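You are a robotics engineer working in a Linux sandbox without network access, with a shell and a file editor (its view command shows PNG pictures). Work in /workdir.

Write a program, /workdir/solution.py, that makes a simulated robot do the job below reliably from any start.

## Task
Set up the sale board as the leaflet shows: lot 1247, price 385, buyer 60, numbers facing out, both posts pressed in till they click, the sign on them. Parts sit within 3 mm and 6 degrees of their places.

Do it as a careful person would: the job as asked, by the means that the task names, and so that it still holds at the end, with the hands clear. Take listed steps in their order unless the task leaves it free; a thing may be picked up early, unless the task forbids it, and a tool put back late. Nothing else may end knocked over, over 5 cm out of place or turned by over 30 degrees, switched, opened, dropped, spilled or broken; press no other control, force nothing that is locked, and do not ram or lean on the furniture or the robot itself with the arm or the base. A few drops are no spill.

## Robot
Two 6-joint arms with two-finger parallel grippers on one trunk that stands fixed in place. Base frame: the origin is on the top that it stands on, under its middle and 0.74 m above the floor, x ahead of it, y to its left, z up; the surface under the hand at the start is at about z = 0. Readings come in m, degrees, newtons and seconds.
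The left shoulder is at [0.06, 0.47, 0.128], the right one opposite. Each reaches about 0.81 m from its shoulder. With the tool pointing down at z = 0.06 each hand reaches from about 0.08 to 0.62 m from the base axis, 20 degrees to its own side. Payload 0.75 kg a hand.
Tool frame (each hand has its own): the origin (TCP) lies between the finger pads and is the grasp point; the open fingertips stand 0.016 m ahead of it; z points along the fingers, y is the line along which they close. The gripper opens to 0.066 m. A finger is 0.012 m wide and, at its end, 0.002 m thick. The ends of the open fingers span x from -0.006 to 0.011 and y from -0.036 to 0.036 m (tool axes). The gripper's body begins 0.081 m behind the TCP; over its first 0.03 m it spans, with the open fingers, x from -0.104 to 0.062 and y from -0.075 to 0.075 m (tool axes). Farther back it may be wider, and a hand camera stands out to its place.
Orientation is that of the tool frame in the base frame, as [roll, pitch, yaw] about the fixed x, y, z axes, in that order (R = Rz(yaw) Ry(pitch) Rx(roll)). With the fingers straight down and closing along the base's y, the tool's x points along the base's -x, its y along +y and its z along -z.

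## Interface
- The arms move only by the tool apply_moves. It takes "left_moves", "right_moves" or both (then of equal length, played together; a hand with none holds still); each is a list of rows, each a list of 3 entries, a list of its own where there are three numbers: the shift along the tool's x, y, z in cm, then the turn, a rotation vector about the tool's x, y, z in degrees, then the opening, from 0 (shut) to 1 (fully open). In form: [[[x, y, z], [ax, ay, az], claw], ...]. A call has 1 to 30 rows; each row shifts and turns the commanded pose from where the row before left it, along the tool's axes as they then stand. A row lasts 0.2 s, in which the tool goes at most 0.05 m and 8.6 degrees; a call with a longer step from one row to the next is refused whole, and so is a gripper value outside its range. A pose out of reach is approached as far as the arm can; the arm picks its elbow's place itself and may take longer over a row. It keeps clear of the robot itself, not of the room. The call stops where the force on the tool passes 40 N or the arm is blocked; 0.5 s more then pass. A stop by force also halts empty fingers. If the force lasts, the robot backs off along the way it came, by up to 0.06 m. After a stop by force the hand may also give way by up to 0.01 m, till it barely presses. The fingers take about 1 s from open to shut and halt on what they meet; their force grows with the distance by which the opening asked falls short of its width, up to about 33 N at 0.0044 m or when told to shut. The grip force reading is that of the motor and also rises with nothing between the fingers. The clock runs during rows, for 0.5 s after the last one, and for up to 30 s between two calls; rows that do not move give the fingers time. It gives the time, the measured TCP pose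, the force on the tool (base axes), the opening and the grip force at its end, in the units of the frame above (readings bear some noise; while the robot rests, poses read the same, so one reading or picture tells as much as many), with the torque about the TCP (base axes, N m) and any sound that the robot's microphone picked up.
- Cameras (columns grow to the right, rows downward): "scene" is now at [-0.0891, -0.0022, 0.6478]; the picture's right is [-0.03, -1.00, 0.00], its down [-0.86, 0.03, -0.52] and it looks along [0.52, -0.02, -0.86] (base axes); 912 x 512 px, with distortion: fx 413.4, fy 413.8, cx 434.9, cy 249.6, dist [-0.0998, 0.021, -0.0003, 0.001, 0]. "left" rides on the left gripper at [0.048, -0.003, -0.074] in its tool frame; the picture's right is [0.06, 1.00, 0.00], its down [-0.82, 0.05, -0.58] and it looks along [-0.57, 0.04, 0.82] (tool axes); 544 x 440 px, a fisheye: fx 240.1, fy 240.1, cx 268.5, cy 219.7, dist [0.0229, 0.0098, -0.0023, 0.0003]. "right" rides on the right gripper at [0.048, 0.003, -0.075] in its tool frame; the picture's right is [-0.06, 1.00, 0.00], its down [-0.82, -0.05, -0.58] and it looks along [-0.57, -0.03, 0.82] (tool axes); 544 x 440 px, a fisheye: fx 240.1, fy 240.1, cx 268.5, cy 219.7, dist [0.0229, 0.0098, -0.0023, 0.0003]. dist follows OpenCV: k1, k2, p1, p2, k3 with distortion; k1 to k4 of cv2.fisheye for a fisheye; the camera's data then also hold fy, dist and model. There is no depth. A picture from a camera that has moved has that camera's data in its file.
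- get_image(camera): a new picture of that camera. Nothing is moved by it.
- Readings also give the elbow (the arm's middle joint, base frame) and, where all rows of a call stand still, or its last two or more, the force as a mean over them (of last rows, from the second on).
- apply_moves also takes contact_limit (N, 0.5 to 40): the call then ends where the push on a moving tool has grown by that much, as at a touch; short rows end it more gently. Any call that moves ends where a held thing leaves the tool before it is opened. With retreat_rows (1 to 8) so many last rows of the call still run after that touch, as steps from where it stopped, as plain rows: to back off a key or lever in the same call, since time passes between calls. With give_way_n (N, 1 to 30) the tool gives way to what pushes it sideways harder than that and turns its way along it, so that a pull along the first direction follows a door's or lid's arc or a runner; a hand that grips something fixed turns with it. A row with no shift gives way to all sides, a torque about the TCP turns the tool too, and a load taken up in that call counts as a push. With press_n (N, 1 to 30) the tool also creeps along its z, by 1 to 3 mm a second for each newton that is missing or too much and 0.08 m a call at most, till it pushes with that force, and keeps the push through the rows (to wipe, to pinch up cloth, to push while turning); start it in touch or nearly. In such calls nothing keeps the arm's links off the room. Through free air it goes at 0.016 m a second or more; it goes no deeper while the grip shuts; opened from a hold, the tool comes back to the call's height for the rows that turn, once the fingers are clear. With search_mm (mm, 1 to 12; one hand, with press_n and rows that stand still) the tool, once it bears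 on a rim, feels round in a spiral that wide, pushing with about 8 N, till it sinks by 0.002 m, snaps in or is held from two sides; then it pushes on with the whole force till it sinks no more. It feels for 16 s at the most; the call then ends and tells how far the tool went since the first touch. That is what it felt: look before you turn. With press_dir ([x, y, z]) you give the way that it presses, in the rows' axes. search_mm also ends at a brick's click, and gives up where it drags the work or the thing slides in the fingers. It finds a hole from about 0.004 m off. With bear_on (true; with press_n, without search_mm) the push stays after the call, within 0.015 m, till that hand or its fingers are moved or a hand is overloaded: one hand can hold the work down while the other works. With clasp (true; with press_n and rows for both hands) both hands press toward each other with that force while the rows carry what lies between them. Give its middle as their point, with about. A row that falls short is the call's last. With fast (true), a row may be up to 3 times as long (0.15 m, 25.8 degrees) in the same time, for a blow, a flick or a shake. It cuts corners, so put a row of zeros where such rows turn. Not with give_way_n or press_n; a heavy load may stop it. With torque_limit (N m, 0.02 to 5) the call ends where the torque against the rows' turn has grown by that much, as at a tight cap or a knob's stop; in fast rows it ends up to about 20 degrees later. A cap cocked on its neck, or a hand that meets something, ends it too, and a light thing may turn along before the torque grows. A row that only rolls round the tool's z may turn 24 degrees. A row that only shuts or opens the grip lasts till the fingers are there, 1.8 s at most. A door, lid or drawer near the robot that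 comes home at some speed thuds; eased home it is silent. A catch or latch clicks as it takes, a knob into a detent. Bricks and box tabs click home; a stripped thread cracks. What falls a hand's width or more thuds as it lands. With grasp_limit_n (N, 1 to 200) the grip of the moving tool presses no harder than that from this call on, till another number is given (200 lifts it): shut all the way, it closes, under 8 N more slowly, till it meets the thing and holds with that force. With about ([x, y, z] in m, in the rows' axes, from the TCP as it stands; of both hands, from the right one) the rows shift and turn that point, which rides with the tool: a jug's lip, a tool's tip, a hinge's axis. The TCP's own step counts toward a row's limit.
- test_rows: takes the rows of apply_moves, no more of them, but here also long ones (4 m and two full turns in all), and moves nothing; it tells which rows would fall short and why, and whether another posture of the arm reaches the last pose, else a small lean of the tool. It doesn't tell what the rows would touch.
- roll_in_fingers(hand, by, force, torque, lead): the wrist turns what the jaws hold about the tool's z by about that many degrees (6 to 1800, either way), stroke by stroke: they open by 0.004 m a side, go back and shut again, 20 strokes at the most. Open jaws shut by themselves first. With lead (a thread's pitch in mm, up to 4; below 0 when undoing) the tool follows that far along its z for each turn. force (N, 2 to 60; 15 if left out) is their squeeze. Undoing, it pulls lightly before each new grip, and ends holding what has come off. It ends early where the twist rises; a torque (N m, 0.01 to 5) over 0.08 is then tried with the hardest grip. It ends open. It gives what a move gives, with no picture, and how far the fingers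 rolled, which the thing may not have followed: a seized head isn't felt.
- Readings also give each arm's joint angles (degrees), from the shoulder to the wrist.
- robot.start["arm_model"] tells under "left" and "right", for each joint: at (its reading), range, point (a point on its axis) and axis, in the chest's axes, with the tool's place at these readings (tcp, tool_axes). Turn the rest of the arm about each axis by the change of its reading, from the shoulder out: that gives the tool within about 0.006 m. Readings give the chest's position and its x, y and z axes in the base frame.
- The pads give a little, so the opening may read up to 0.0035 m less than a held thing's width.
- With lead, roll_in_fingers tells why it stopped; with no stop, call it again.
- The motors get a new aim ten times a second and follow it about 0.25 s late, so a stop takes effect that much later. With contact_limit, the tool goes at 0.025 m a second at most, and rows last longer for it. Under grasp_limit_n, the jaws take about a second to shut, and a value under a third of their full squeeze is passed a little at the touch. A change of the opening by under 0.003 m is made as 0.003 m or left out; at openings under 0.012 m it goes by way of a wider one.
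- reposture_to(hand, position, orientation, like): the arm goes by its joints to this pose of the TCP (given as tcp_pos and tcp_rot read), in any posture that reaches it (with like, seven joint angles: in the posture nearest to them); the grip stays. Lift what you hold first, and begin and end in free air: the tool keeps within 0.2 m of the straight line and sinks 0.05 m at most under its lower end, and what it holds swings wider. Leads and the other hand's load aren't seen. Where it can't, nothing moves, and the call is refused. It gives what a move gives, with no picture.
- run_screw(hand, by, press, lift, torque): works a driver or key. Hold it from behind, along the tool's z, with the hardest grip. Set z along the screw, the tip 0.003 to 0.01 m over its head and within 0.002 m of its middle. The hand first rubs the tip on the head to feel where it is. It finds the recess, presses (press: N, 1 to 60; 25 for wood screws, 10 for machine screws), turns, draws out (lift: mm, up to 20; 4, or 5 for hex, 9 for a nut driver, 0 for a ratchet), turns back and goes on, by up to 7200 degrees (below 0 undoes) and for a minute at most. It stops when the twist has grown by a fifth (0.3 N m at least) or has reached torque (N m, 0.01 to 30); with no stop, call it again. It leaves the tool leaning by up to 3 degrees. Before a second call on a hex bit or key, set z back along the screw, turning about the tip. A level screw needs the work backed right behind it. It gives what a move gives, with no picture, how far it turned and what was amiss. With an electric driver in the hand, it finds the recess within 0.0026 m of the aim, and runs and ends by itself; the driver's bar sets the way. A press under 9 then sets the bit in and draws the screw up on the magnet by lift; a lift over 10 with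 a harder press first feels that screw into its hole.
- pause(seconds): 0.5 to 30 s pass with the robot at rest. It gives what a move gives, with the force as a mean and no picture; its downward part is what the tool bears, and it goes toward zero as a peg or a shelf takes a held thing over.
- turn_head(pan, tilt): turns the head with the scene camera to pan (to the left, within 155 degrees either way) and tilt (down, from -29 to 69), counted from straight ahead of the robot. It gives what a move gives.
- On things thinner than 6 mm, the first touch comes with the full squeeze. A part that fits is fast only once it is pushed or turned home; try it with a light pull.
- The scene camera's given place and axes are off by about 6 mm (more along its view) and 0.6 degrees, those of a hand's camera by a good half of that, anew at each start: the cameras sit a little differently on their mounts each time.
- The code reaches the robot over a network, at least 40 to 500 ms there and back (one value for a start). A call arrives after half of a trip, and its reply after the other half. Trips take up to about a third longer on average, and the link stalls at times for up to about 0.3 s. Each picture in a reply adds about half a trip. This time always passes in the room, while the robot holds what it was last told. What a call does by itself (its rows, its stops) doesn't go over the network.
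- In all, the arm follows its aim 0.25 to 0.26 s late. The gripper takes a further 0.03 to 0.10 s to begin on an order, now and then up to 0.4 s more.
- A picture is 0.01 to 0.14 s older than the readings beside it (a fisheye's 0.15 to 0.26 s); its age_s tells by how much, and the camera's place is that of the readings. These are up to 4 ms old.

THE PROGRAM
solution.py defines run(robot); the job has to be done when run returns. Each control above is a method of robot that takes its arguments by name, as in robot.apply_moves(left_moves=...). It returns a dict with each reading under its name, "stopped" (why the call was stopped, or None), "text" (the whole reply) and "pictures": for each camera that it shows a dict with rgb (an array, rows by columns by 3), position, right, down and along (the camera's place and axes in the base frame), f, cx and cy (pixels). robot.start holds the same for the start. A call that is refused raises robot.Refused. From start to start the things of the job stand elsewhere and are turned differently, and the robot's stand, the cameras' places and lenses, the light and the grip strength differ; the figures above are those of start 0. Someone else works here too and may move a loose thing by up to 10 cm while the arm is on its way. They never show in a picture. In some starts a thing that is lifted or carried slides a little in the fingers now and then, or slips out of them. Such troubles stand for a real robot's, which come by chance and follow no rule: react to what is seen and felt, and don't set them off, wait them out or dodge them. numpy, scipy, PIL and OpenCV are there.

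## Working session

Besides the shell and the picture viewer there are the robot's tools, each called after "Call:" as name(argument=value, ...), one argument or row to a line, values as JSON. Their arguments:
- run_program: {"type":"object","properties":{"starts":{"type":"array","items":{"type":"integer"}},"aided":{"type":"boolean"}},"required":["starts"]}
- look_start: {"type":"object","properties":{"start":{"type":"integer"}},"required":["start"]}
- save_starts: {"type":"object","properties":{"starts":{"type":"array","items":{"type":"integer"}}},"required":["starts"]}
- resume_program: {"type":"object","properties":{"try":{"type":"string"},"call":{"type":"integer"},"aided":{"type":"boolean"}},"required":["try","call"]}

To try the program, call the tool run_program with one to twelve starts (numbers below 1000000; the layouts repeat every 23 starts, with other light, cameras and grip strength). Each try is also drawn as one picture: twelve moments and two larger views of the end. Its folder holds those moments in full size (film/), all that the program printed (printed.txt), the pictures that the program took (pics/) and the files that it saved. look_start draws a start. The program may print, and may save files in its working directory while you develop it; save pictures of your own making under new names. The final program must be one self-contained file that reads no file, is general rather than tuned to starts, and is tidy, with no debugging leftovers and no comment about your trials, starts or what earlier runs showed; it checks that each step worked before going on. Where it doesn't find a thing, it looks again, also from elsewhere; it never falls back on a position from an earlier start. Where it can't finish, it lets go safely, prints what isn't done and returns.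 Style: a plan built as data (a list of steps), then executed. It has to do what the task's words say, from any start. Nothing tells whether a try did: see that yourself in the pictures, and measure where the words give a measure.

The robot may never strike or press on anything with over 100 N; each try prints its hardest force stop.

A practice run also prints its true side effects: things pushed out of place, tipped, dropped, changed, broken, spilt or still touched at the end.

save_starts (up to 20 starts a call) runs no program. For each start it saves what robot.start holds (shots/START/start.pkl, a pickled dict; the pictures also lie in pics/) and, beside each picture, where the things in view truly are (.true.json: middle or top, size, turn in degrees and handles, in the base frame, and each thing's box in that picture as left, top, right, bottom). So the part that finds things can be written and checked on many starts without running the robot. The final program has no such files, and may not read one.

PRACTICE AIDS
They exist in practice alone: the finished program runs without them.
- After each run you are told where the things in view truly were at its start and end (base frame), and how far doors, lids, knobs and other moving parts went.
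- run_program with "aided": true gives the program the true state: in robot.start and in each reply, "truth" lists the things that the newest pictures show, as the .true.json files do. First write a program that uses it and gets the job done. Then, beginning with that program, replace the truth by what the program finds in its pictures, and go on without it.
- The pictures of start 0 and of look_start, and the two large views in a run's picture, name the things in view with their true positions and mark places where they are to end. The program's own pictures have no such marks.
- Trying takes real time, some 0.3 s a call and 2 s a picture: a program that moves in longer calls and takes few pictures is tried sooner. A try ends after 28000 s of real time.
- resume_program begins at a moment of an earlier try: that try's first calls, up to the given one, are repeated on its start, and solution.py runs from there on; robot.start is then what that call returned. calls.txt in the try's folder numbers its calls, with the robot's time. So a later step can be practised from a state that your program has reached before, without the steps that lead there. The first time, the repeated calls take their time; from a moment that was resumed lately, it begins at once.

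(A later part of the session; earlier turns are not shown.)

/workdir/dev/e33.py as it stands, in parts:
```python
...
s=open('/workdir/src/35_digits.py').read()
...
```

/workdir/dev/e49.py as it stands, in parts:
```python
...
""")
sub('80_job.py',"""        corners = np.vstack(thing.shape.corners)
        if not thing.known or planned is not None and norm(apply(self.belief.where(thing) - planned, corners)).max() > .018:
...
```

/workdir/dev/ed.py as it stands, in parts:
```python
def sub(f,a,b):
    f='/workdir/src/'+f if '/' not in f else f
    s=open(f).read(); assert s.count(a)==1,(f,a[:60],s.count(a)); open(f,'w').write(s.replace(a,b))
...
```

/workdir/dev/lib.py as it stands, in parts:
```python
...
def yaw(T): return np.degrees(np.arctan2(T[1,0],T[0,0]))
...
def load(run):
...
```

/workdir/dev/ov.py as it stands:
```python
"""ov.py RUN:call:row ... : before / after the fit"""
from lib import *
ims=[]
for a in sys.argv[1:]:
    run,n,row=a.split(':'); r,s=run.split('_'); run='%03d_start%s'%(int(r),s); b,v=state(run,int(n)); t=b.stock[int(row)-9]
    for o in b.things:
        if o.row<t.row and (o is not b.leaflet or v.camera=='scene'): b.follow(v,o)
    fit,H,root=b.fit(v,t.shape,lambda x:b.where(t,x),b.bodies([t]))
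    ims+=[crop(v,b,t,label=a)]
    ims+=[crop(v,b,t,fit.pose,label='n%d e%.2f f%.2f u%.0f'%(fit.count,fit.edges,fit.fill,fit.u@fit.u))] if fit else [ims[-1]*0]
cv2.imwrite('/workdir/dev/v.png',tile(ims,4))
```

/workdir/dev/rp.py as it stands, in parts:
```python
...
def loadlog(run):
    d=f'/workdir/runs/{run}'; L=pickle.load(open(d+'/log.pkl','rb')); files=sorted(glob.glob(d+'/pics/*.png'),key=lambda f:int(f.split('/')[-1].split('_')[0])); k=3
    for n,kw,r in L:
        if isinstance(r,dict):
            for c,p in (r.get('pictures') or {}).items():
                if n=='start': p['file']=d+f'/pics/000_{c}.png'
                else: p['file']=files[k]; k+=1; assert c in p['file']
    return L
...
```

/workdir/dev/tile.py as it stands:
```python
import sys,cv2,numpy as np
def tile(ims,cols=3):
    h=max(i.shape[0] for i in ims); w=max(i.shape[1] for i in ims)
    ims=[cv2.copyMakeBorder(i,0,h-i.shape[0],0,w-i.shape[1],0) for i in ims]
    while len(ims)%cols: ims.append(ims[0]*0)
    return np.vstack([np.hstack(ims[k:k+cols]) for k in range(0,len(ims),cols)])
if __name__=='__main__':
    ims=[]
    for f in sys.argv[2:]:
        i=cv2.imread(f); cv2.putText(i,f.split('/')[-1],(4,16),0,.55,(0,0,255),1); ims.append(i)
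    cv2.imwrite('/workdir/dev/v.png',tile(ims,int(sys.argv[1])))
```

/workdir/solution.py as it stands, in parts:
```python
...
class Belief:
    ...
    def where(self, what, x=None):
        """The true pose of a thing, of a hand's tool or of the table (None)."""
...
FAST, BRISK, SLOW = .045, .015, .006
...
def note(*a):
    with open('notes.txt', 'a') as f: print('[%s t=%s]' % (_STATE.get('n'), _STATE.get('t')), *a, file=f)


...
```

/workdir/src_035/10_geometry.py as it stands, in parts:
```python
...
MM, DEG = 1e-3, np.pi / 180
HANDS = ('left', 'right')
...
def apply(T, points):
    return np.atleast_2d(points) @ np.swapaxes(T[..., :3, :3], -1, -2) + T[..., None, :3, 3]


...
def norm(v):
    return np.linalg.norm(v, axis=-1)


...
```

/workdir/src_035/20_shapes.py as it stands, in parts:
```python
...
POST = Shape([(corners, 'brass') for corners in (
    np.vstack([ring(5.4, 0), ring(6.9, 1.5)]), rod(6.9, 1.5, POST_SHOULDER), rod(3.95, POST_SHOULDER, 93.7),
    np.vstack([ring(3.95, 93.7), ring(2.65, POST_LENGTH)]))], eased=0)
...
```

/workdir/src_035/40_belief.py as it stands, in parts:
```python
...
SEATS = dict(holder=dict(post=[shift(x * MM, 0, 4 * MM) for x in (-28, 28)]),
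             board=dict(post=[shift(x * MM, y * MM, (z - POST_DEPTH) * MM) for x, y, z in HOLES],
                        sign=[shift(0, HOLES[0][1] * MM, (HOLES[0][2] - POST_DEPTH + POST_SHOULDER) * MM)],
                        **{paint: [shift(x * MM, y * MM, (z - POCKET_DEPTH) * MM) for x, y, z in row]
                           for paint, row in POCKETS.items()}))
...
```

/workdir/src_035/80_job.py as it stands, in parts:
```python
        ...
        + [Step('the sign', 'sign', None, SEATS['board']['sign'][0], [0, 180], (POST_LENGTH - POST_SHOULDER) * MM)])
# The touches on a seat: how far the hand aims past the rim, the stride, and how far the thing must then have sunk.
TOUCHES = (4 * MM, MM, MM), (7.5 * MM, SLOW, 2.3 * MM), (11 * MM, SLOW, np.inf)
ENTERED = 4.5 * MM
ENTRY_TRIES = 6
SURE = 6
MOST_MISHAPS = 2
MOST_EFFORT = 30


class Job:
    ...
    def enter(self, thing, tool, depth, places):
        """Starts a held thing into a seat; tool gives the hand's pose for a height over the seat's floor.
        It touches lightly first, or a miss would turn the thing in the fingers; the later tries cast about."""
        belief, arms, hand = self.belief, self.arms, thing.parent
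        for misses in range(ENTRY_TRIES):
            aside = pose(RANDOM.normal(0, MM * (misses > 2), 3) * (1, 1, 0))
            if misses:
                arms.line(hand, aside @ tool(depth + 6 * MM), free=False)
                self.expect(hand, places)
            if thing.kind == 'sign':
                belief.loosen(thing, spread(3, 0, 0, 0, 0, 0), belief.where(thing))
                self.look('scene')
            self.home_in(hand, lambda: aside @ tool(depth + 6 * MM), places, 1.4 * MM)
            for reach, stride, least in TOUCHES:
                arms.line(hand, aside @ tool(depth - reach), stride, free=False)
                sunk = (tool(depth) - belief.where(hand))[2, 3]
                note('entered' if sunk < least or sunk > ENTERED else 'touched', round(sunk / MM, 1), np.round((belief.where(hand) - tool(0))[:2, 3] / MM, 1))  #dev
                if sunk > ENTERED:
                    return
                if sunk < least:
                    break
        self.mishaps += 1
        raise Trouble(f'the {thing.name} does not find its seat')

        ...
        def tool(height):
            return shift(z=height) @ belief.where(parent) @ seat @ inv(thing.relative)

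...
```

```bash
cd /workdir/dev; cat > t_276.py <<'EOF'
from lib import *
run=sys.argv[1]; a,z=map(int,sys.argv[2:4]); L=rp.loadlog(run)
for n,cam,x,hands,things in pickle.load(open(f'/workdir/runs/{run}/snaps.pkl','rb')):
    if a<=n<=z and cam in HANDS:
        B=[T for k,r,T,s,p in things if k=='board'][0]
        tb=[t for t in L[n][2]['truth'] if t['name']=='stepped board']
        for kind,rw,T,seen,parent in things:
            if kind=='post' and parent in HANDS:
                tr=[t for t in L[n][2]['truth'] if t['name']=='brass post']; mid=apply(T,POST.middle)[0]
                t=min(tr,key=lambda t:norm(np.array(t['centre'])-mid))
                hole=B@SEATS['board']['post'][0]
                print(n,seen,'post bel-true',(mid-t['centre'])/MM,'tilt bel',T[:2,2]/DEG,'true',t['tilt'],'foot-hole',(T-hole)[:3,3]/MM,'board bel-true',tb and (B[:2,3]-tb[0]['centre'][:2])/MM,round(yaw(B),2),tb and tb[0]['yaw'], 'hole',hole[:2,3]/MM)
EOF
OMP_NUM_THREADS=1 python t_276.py 035_start276 300 466; OMP_NUM_THREADS=1 python ov.py 35_276:317:14 35_276:317:9 35_276:407:14 35_276:407:9
```

```text
300 True post bel-true [-0.1   2.96 -0.61] tilt bel [ 0.43 -0.23] true 1 foot-hole [  36.22 -459.63  -33.47] board bel-true [1.65 1.58] -89.86 -90.0 hole [403.32  27.78]
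303 True post bel-true [1.29 2.77 0.65] tilt bel [13.61 -1.2 ] true 14 foot-hole [  40.37 -107.26   49.22] board bel-true [0.56 2.39] -89.51 -90.0 hole [401.63  29.02]
305 True post bel-true [0.57 2.29 0.31] tilt bel [0.73 0.55] true 1 foot-hole [-2.66 -0.95 34.39] board bel-true [0.66 2.12] -89.48 -90.0 hole [401.63  28.79]
310 True post bel-true [0.75 2.01 0.23] tilt bel [0.56 0.35] true 1 foot-hole [ 0.67  0.95 25.27] board bel-true [0.67 2.11] -89.48 -90.0 hole [401.62  28.77]
315 True post bel-true [0.86 2.35 0.54] tilt bel [0.87 0.45] true 1 foot-hole [-1.47 -1.79 26.59] board bel-true [0.68 2.11] -89.48 -90.0 hole [401.62  28.77]
317 True post bel-true [ 0.82  2.38 -0.14] tilt bel [0.28 0.21] true 0 foot-hole [-0.01 -0.47 30.87] board bel-true [0.71 2.  ] -89.46 -90.0 hole [401.59  28.68]
320 True post bel-true [0.96 1.62 0.32] tilt bel [0.41 0.53] true 1 foot-hole [-0.98 -1.46 28.29] board bel-true [0.72 1.97] -89.47 -90.0 hole [401.6   28.64]
322 True post bel-true [ 0.36  1.92 -0.36] tilt bel [0.23 0.06] true 0 foot-hole [-0.42  0.25 30.59] board bel-true [0.73 1.94] -89.46 -90.0 hole [401.59  28.61]
325 True post bel-true [0.37 1.9  0.25] tilt bel [0.28 0.25] true 0 foot-hole [-1.45 -0.89 29.17] board bel-true [0.73 1.92] -89.46 -90.0 hole [401.59  28.59]
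328 True post bel-true [0.23 1.92 0.69] tilt bel [0.05 0.09] true 0 foot-hole [ 0.6  -0.75 28.61] board bel-true [0.72 1.93] -89.46 -90.0 hole [401.59  28.59]
332 True post bel-true [0.63 2.7  0.25] tilt bel [0.61 0.05] true 1 foot-hole [-1.46 -0.92 27.16] board bel-true [0.72 1.93] -89.46 -90.0 hole [401.58  28.58]
337 True post bel-true [0.78 1.79 0.73] tilt bel [-0.3  -0.66] true 1 foot-hole [ 3.43 -0.23 36.62] board bel-true [0.74 1.92] -89.47 -90.0 hole [401.6   28.56]
342 True post bel-true [0.68 1.64 0.19] tilt bel [0.7 0.6] true 1 foot-hole [-0.51 -3.43 26.1 ] board bel-true [0.76 1.93] -89.46 -90.0 hole [401.61  28.57]
346 True post bel-true [0.98 1.54 0.77] tilt bel [0.4  0.46] true 1 foot-hole [ 0.04 -2.39 29.65] board bel-true [0.76 1.92] -89.46 -90.0 hole [401.61  28.55]
349 True post bel-true [0.05 2.09 0.57] tilt bel [ 0.27 -0.  ] true 0 foot-hole [ 0.22 -0.45 29.44] board bel-true [0.76 1.91] -89.47 -90.0 hole [401.61  28.54]
353 True post bel-true [0.04 2.01 0.77] tilt bel [ 0.47 -0.12] true 1 foot-hole [ 0.03  1.58 29.64] board bel-true [0.77 1.9 ] -89.47 -90.0 hole [401.62  28.53]
356 True post bel-true [0.57 1.42 0.87] tilt bel [-0.03 -0.1 ] true 0 foot-hole [-0.04 -0.99 30.7 ] board bel-true [0.79 1.86] -89.47 -90.0 hole [401.63  28.49]
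363 True post bel-true [0.2  1.65 0.21] tilt bel [-0.51 -0.46] true 1 foot-hole [-322.66 -312.87  -38.54] board bel-true [0.28 2.34] -89.52 -90.0 hole [401.28  28.9 ]
365 True post bel-true [0.29 2.51 0.6 ] tilt bel [-0.17 -0.07] true 0 foot-hole [-325.84 -315.34  -36.15] board bel-true [0.28 2.34] -89.52 -90.0 hole [401.28  28.9 ]
368 True post bel-true [ 0.83  1.72 -0.21] tilt bel [-0.05  0.1 ] true 0 foot-hole [-326.41 -316.26  -68.96] board bel-true [0.28 2.34] -89.52 -90.0 hole [401.28  28.9 ]
383 True post bel-true [-0.15  2.51 -0.48] tilt bel [ 0.42 -0.23] true 0 foot-hole [-327.74 -317.21  -37.22] board bel-true [0.22 2.34] -89.53 -90.0 hole [401.23  28.91]
385 True post bel-true [0.71 2.05 0.31] tilt bel [ -6.27 -11.29] true 13 foot-hole [ -8.3  -13.55 180.74] board bel-true [0.22 2.38] -89.53 -90.0 hole [401.21  28.95]
387 True post bel-true [ 0.65  2.38 -0.6 ] tilt bel [0.29 0.32] true 0 foot-hole [-1.83  0.16 31.65] board bel-true [0.24 2.38] -89.53 -90.0 hole [401.24  28.95]
389 True post bel-true [0.98 2.14 0.33] tilt bel [-0.12 -0.17] true 0 foot-hole [-0.17  0.33 33.57] board bel-true [0.24 2.39] -89.53 -90.0 hole [401.25  28.95]
392 True post bel-true [0.52 1.59 0.12] tilt bel [0.61 0.34] true 0 foot-hole [-3.25 -0.64 29.35] board bel-true [0.26 2.39] -89.54 -90.0 hole [401.26  28.95]
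397 True post bel-true [ 0.97  2.49 -0.04] tilt bel [0.21 0.14] true 0 foot-hole [-0.47 -1.58 31.17] board bel-true [0.26 2.4 ] -89.54 -90.0 hole [401.27  28.96]
402 True post bel-true [0.55 2.19 0.06] tilt bel [ 0.2  -0.06] true 0 foot-hole [-0.89  2.28 30.27] board bel-true [0.27 2.4 ] -89.54 -90.0 hole [401.28  28.96]
407 True post bel-true [0.23 1.65 0.41] tilt bel [-0.02 -0.03] true 0 foot-hole [-0.03  0.72 30.61] board bel-true [0.27 2.4 ] -89.54 -90.0 hole [401.28  28.96]
411 True post bel-true [0.52 2.35 0.26] tilt bel [0.46 0.04] true 0 foot-hole [-1.15  0.36 30.46] board bel-true [0.27 2.41] -89.55 -90.0 hole [401.29  28.96]
414 True post bel-true [1.01 2.32 0.52] tilt bel [ 0.09 -0.04] true 0 foot-hole [-1.36 -0.6  29.72] board bel-true [0.26 2.41] -89.55 -90.0 hole [401.29  28.96]
417 True post bel-true [0.3  1.8  0.51] tilt bel [0.47 0.12] true 0 foot-hole [-2.38 -1.25 28.71] board bel-true [0.27 2.41] -89.55 -90.0 hole [401.29  28.96]
419 True post bel-true [0.8  2.29 0.18] tilt bel [0.21 0.09] true 0 foot-hole [ 0.33 -1.75 29.36] board bel-true [0.27 2.42] -89.55 -90.0 hole [401.29  28.96]
422 True post bel-true [0.28 2.16 0.31] tilt bel [ 0.4  -0.04] true 0 foot-hole [-1.35  0.23 28.5 ] board bel-true [0.28 2.42] -89.55 -90.0 hole [401.3   28.96]
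425 True post bel-true [0.65 1.8  0.52] tilt bel [-0.02 -0.14] true 0 foot-hole [ 0.37 -0.05 30.71] board bel-true [0.28 2.42] -89.55 -90.0 hole [401.3   28.96]
431 True post bel-true [0.41 2.21 0.49] tilt bel [-0.66 -0.11] true 1 foot-hole [-149.3  -338.65  -32.34] board bel-true [0.23 2.4 ] -89.56 -90.0 hole [401.26  28.95]
433 True post bel-true [-0.11  1.95  0.35] tilt bel [-0.61 -0.09] true 1 foot-hole [-152.86 -338.92  -65.49] board bel-true [0.2  2.38] -89.57 -90.0 hole [401.25  28.94]
449 True post bel-true [-0.12  1.92 -0.01] tilt bel [0.06 0.57] true 1 foot-hole [-150.39 -338.48  -37.84] board bel-true [0.15 2.37] -89.58 -90.0 hole [401.22  28.93]
451 True post bel-true [0.32 2.   0.5 ] tilt bel [-4.01  3.46] true 5 foot-hole [  10.43 -137.8    68.87] board bel-true [0.14 2.37] -89.58 -90.0 hole [401.21  28.93]
453 True post bel-true [-0.08  2.57  0.33] tilt bel [0.16 0.18] true 0 foot-hole [-1.44  0.48 33.51] board bel-true [0.15 2.38] -89.58 -90.0 hole [401.22  28.94]
455 True post bel-true [0.52 2.38 0.4 ] tilt bel [-0.06  0.02] true 0 foot-hole [ 0.35 -0.58 29.58] board bel-true [0.15 2.38] -89.58 -90.0 hole [401.22  28.94]
458 True post bel-true [0.58 2.49 0.23] tilt bel [0.23 0.66] true 1 foot-hole [-0.84 -0.01 25.42] board bel-true [0.15 2.39] -89.57 -90.0 hole [401.23  28.95]
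461 True post bel-true [0.49 2.14 0.82] tilt bel [-0.09 -0.16] true 0 foot-hole [ 0.33  0.32 32.02] board bel-true [0.16 2.39] -89.57 -90.0 hole [401.23  28.95]
```

View /workdir/dev/v.png

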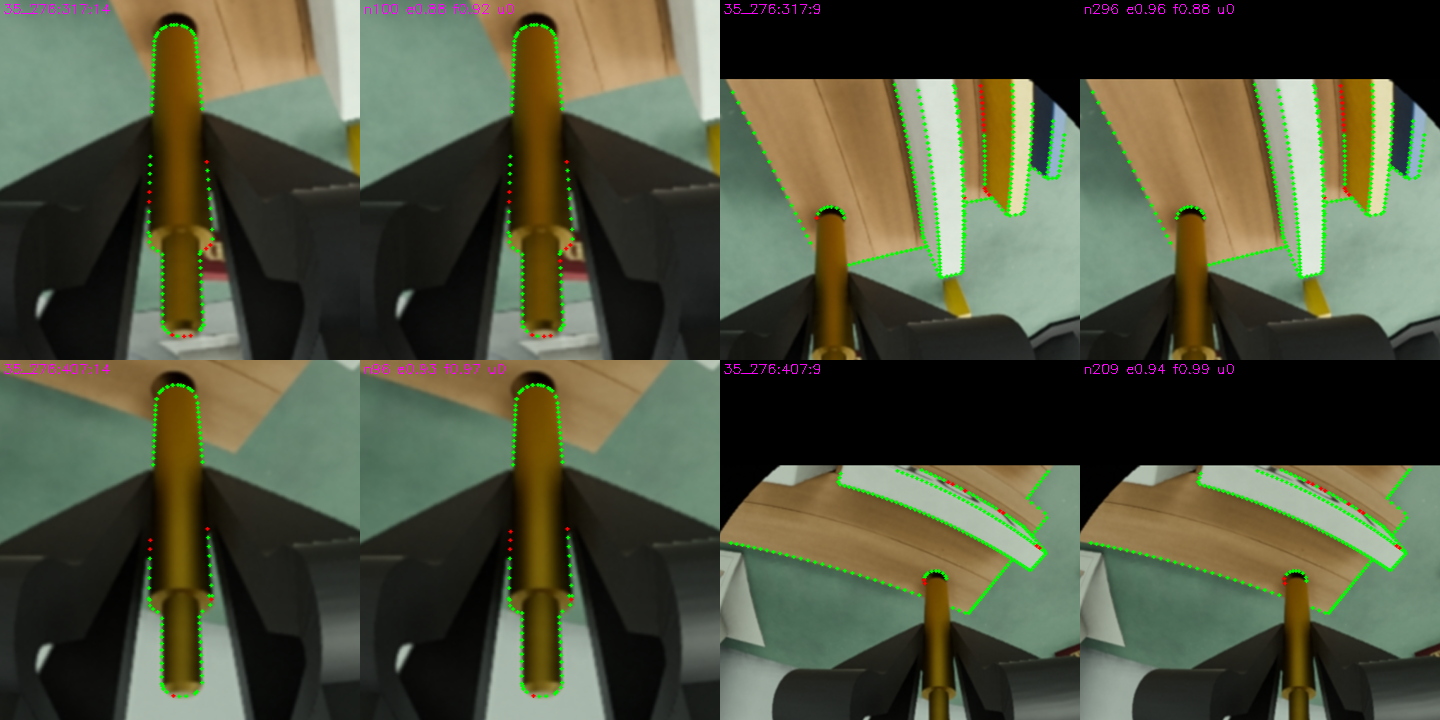

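```bash
cd /workdir/dev; cat > t_tc.py <<'EOF'
import glob,re,sys,collections,numpy as np
rows=[]
for run in sys.argv[1:]:
  for d in sorted(glob.glob(f'/workdir/runs/{int(run):03d}_start*')):
    kind=None; seq=[]
    for l in open(d+'/notes.txt'):
        m=re.search(r'===== (.*)',l)
        if m: kind='post' if 'post' in l else 'sign' if 'sign' in l else 'block'
        m=re.search(r'(entered|touched) (-?[\d.]+) \[\s*(-?[\d.]+)\s+(-?[\d.]+)',l)
        if m:
            seq.append([float(x) for x in m.groups()[1:]])
            if m[1]=='entered': rows.append((kind,d[-12:],seq)); seq=[]
for kind in('block','post','sign'):
    R=[r for r in rows if r[0]==kind]; ok=[r for r in R if r[2][-1][0]>4.5]; bad=[r for r in R if r[2][-1][0]<=4.5]
    print(kind,len(R),'misses',len(bad))
    first=np.array([r[2][0][0] for r in R]); print(' first touch sunk hist',dict(zip(np.arange(-3,9).tolist(),np.histogram(first,np.arange(-3,10))[0].tolist())))
    print(' misses:',' '.join('/'.join('%.1f'%s[0] for s in r[2])+'(%.1f)'%np.hypot(*r[2][-1][1:]) for r in sorted(bad,key=lambda r:r[2][0][0])))
EOF
python t_tc.py 26 31 32 35
```

```text
block 474 misses 57
 first touch sunk hist {-3: 0, -2: 2, -1: 5, 0: 26, 1: 68, 2: 68, 3: 88, 4: 128, 5: 50, 6: 17, 7: 10, 8: 8}
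 misses: -1.8(3.0) -1.1(0.4) -0.7(1.0) -0.6(0.8) -0.2(0.4) -0.2(3.0) -0.1(0.1) 0.0(1.7) 0.0(1.1) 0.1(0.9) 0.1(2.2) 0.2(0.5) 0.2(0.8) 0.2(0.8) 0.3(0.9) 0.3(1.6) 0.3(0.4) 0.4(0.8) 0.5(0.3) 0.5(0.7) 0.5(0.7) 0.6(1.3) 0.6(1.0) 0.6(0.7) 0.6(1.2) 0.7(0.3) 0.7(1.2) 0.7(0.9) 0.8(2.0) 0.8(0.6) 0.8(1.6) 0.9(1.9) 0.9(1.8) 1.0/1.7(1.0) 1.0(0.8) 1.0(2.2) 1.2/1.7(0.3) 1.2/1.4(0.6) 1.2/1.2(2.3) 1.3/1.4(1.1) 1.5/1.7(0.4) 1.5/1.9(0.5) 1.6/2.1(0.9) 1.8/2.0(0.5) 1.8/2.1(0.4) 1.9/2.0(1.6) 2.0/2.5/2.7(1.3) 2.1/2.0(1.0) 3.2/3.6/3.8(0.8) 4.5(0.4) 4.5(0.6) 4.5(0.4) 4.5(0.5) 4.5(0.5) 4.5(1.0) 4.5(0.6) 4.5(0.8)
post 130 misses 36
 first touch sunk hist {-3: 1, -2: 6, -1: 4, 0: 16, 1: 18, 2: 18, 3: 18, 4: 13, 5: 17, 6: 11, 7: 4, 8: 2}
 misses: -2.9(0.4) -1.9(1.7) -1.8(1.7) -1.7(0.9) -1.2(0.6) -1.2(1.4) -1.1(0.9) -0.9(0.6) -0.6(1.3) -0.3(0.3) -0.1(0.5) 0.0(1.0) 0.0(1.3) 0.0(2.7) 0.1(3.6) 0.1(2.9) 0.2(0.6) 0.3(1.0) 0.4(1.5) 0.5(1.4) 0.6(1.4) 0.6(1.2) 0.7(1.4) 0.8(0.7) 0.8(0.9) 0.9(0.8) 0.9(0.6) 1.0/1.0(0.5) 1.1/1.1(1.2) 1.5/1.9(0.4) 1.8/1.9(1.4) 2.0/2.1(0.4) 2.2/2.7/2.8(1.0) 2.4/3.6/4.2(4.6) 4.5(1.2) 4.5(0.1)
sign 51 misses 4
 first touch sunk hist {-3: 0, -2: 1, -1: 0, 0: 2, 1: 4, 2: 6, 3: 9, 4: 6, 5: 13, 6: 8, 7: 1, 8: 1}
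 misses: -1.1(0.5) 0.3(1.9) 0.6(0.5) 1.0(1.0)
```

```bash
cd /workdir/dev; cat > t_tc2.py <<'EOF'
import glob,re,sys,collections,numpy as np
rows=[]
for run in sys.argv[1:]:
  for d in sorted(glob.glob(f'/workdir/runs/{int(run):03d}_start*')):
    kind=None; cur=None
    for l in open(d+'/notes.txt'):
        if '=====' in l: kind='post' if 'post' in l else 'sign' if 'sign' in l else 'block'; cur=None
        m=re.search(r'^\[(\d+).*entered (-?[\d.]+) \[\s*(-?[\d.]+)\s+(-?[\d.]+)',l)
        if m and float(m[2])>=4.5: cur=dict(kind=kind,run=d[-12:],n=m[1],sunk=float(m[2]),off=np.hypot(float(m[3]),float(m[4])),low=[],bad=''); rows.append(cur)
        m=re.search(r'lowered to (-?[\d.]+)',l)
        if m and cur: cur['low'].append(float(m[1]))
        if 'TROUBLE' in l and cur: cur['bad']=l.split('TROUBLE')[1].strip()
for kind in('block','post','sign'):
    R=[r for r in rows if r['kind']==kind]
    print(kind,len(R),'offset hist',np.histogram([r['off'] for r in R],np.arange(0,5.1,.5))[0].tolist(),'two lowers',sum(len(r['low'])>1 for r in R))
    for r in R:
        if r['bad'] or r['off']>2.2 or len(r['low'])>1 and r['low'][1]>2: print('  ',r['run'],r['n'],r['sunk'],round(r['off'],1),r['low'],r['bad'])
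EOF
python t_tc2.py 26 31 32 35
```

```text
block 425 offset hist [137, 205, 70, 8, 3, 1, 0, 1, 0, 0] two lowers 6
   032_start255 289 7.0 0.7 [4.5, 3.3] 
   032_start261 78 13.5 2.2 [0.4] 
   032_start261 161 5.9 2.8 [3.6, 1.1] the yellow block is not down in its seat
   035_start265 276 5.1 3.7 [3.3, 0.7] the yellow block is not down in its seat
post 96 offset hist [28, 49, 17, 2, 0, 0, 0, 0, 0, 0] two lowers 9
   031_start242 365 7.4 0.4 [2.8, 2.6] 
   035_start265 424 4.6 1.3 [6.4, 6.0] 
sign 47 offset hist [15, 25, 6, 1, 0, 0, 0, 0, 0, 0] two lowers 0
```

```bash
cd /workdir/dev; cat > e50.py <<'EOF'
from ed import *
sub('80_job.py',"""                sunk = (tool(depth) - belief.where(hand))[2, 3]
""","""                *astray, sunk = (aside @ tool(depth) - belief.where(hand))[:3, 3]
                note('astray', round(norm(astray) / MM, 1), round(sunk / MM, 1)) if norm(astray) > ASTRAY else 0  #dev
""")
sub('80_job.py',"""                if sunk > ENTERED:
                    return
                if sunk < least:
                    break
""","""                if norm(astray) > ASTRAY or sunk < min(least, ENTERED):
                    break
                if sunk > ENTERED:
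                    return
""")
sub('80_job.py',"""ENTERED = 4.5 * MM
ENTRY_TRIES = 6
SURE = 6
MOST_MISHAPS = 2
MOST_EFFORT = 30
""","""ENTERED = 4.5 * MM  # how deep a thing has sunk once it is in its seat's mouth
ASTRAY = 2.5 * MM  # how far off its line the hand may then be; farther off, the thing goes in cocked
ENTRY_TRIES = 6
SURE = 6  # the log odds from which a digit counts as read
MOST_MISHAPS = 2  # after so many with one grip, the thing is set down and taken anew
MOST_EFFORT = 30  # the moves, and the setbacks by their weight, after which a step is given up
""")
EOF
python e50.py; cd ..; python dev/build.py final; python dev/lint.py; awk 'length>120' solution.py; grep -n "def enter" -A32 solution.py
rm -rf src_036; cp -r src src_036; cp solution.py final_036.py
```

```text
2069 lines
undefined []
[]
1857:    def enter(self, thing, tool, depth, places):
1858-        """Starts a held thing into a seat; tool gives the hand's pose for a height over the seat's floor.
1859-        It touches lightly first, or a miss would turn the thing in the fingers; the later tries cast about."""
1860-        belief, arms, hand = self.belief, self.arms, thing.parent
1861-        for misses in range(ENTRY_TRIES):
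1862-            aside = pose(RANDOM.normal(0, MM * (misses > 2), 3) * (1, 1, 0))
1863-            if misses:
1864-                arms.line(hand, aside @ tool(depth + 6 * MM), free=False)
1865-                self.expect(hand, places)
1866-            if thing.kind == 'sign':
1867-                belief.loosen(thing, spread(3, 0, 0, 0, 0, 0), belief.where(thing))
1868-                self.look('scene')
1869-            self.home_in(hand, lambda: aside @ tool(depth + 6 * MM), places, 1.4 * MM)
1870-            for reach, stride, least in TOUCHES:
1871-                arms.line(hand, aside @ tool(depth - reach), stride, free=False)
1872-                *astray, sunk = (aside @ tool(depth) - belief.where(hand))[:3, 3]
1873-                if norm(astray) > ASTRAY or sunk < min(least, ENTERED):
1874-                    break
1875-                if sunk > ENTERED:
1876-                    return
1877-        self.mishaps += 1
1878-        raise Trouble(f'the {thing.name} does not find its seat')
1879-
1880-    def put(self, thing, parent, seat, depth):
1881-        """Sets a held thing into a seat of that depth, or onto the table (parent None), if need be unseen."""
1882-        belief, arms, hand = self.belief, self.arms, thing.parent
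1883-        held = {thing: None} if parent or self.mishaps < MOST_MISHAPS else {}
1884-        places = {**held, parent: belief.where(parent)} if parent else held
1885-
1886-        def tool(height):
1887-            return shift(z=height) @ belief.where(parent) @ seat @ inv(thing.relative)
1888-
1889-        def lower(newtons):
```

```bash
cd /workdir/dev; cat > e51.py <<'EOF'
from ed import *
sub('80_job.py',"""# The touches on a seat: how far the hand aims past the rim, the stride, and how far the thing must then have sunk.
TOUCHES = (4 * MM, MM, MM), (7.5 * MM, SLOW, 2.3 * MM), (11 * MM, SLOW, np.inf)
""","")
sub('80_job.py',"""ENTRY_TRIES = 6
""","""# The touches on a seat: how far the hand aims past the rim, the stride, and how far the thing must then have sunk.
TOUCHES = (4 * MM, MM, MM), (7.5 * MM, SLOW, 2.3 * MM), (11 * MM, SLOW, ENTERED)
ENTRY_TRIES = 6
""")
sub('80_job.py',"sunk < min(least, ENTERED):","sunk < least:")
EOF
python e51.py; cd ..; python dev/build.py final; python dev/lint.py; awk 'length>120' solution.py; rm -rf src_036; cp -r src src_036; cp solution.py final_036.py; md5sum solution.py; grep -n "^Step = " -B3 -A20 solution.py
```

```text
2069 lines
undefined []
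[]
344c033278e48a5cb9db7e89c84e4f22  solution.py
1570-# ---------------------------------------------------------------- the job
1571-
1572-# A step: a thing of some kind goes by that depth into its seat on the board, turned any of those ways.
1573:Step = namedtuple('Step', 'name kind digit seat turns depth')
1574-ROWS = (('lot', 'white', '1247'), ('price', 'yellow', '385'), ('buyer', 'blue', '60'))
1575-PLAN = ([Step(f'the {digit} of the {title}', paint, digit, seat, [0], POCKET_DEPTH * MM)
1576-         for title, paint, number in ROWS for digit, seat in zip(number, SEATS['board'][paint])]
1577-        + [Step(f'the {side} post', 'post', None, seat, range(0, 360, 15), POST_DEPTH * MM)
1578-           for side, seat in zip(('left', 'right'), SEATS['board']['post'])]
1579-        + [Step('the sign', 'sign', None, SEATS['board']['sign'][0], [0, 180], (POST_LENGTH - POST_SHOULDER) * MM)])
1580-ENTERED = 4.5 * MM  # how deep a thing has sunk once it is in its seat's mouth
1581-ASTRAY = 2.5 * MM  # how far off its line the hand may then be; farther off, the thing goes in cocked
1582-# The touches on a seat: how far the hand aims past the rim, the stride, and how far the thing must then have sunk.
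1583-TOUCHES = (4 * MM, MM, MM), (7.5 * MM, SLOW, 2.3 * MM), (11 * MM, SLOW, ENTERED)
1584-ENTRY_TRIES = 6
1585-SURE = 6  # the log odds from which a digit counts as read
1586-MOST_MISHAPS = 2  # after so many with one grip, the thing is set down and taken anew
1587-MOST_EFFORT = 30  # the moves, and the setbacks by their weight, after which a step is given up
1588-
1589-
1590-class Job:
1591-    def __init__(self, robot):
1592-        self.robot, self.belief = robot, Belief(robot.start)
1593-        self.arms, self.placed = Arms(robot, self.belief), {}
```

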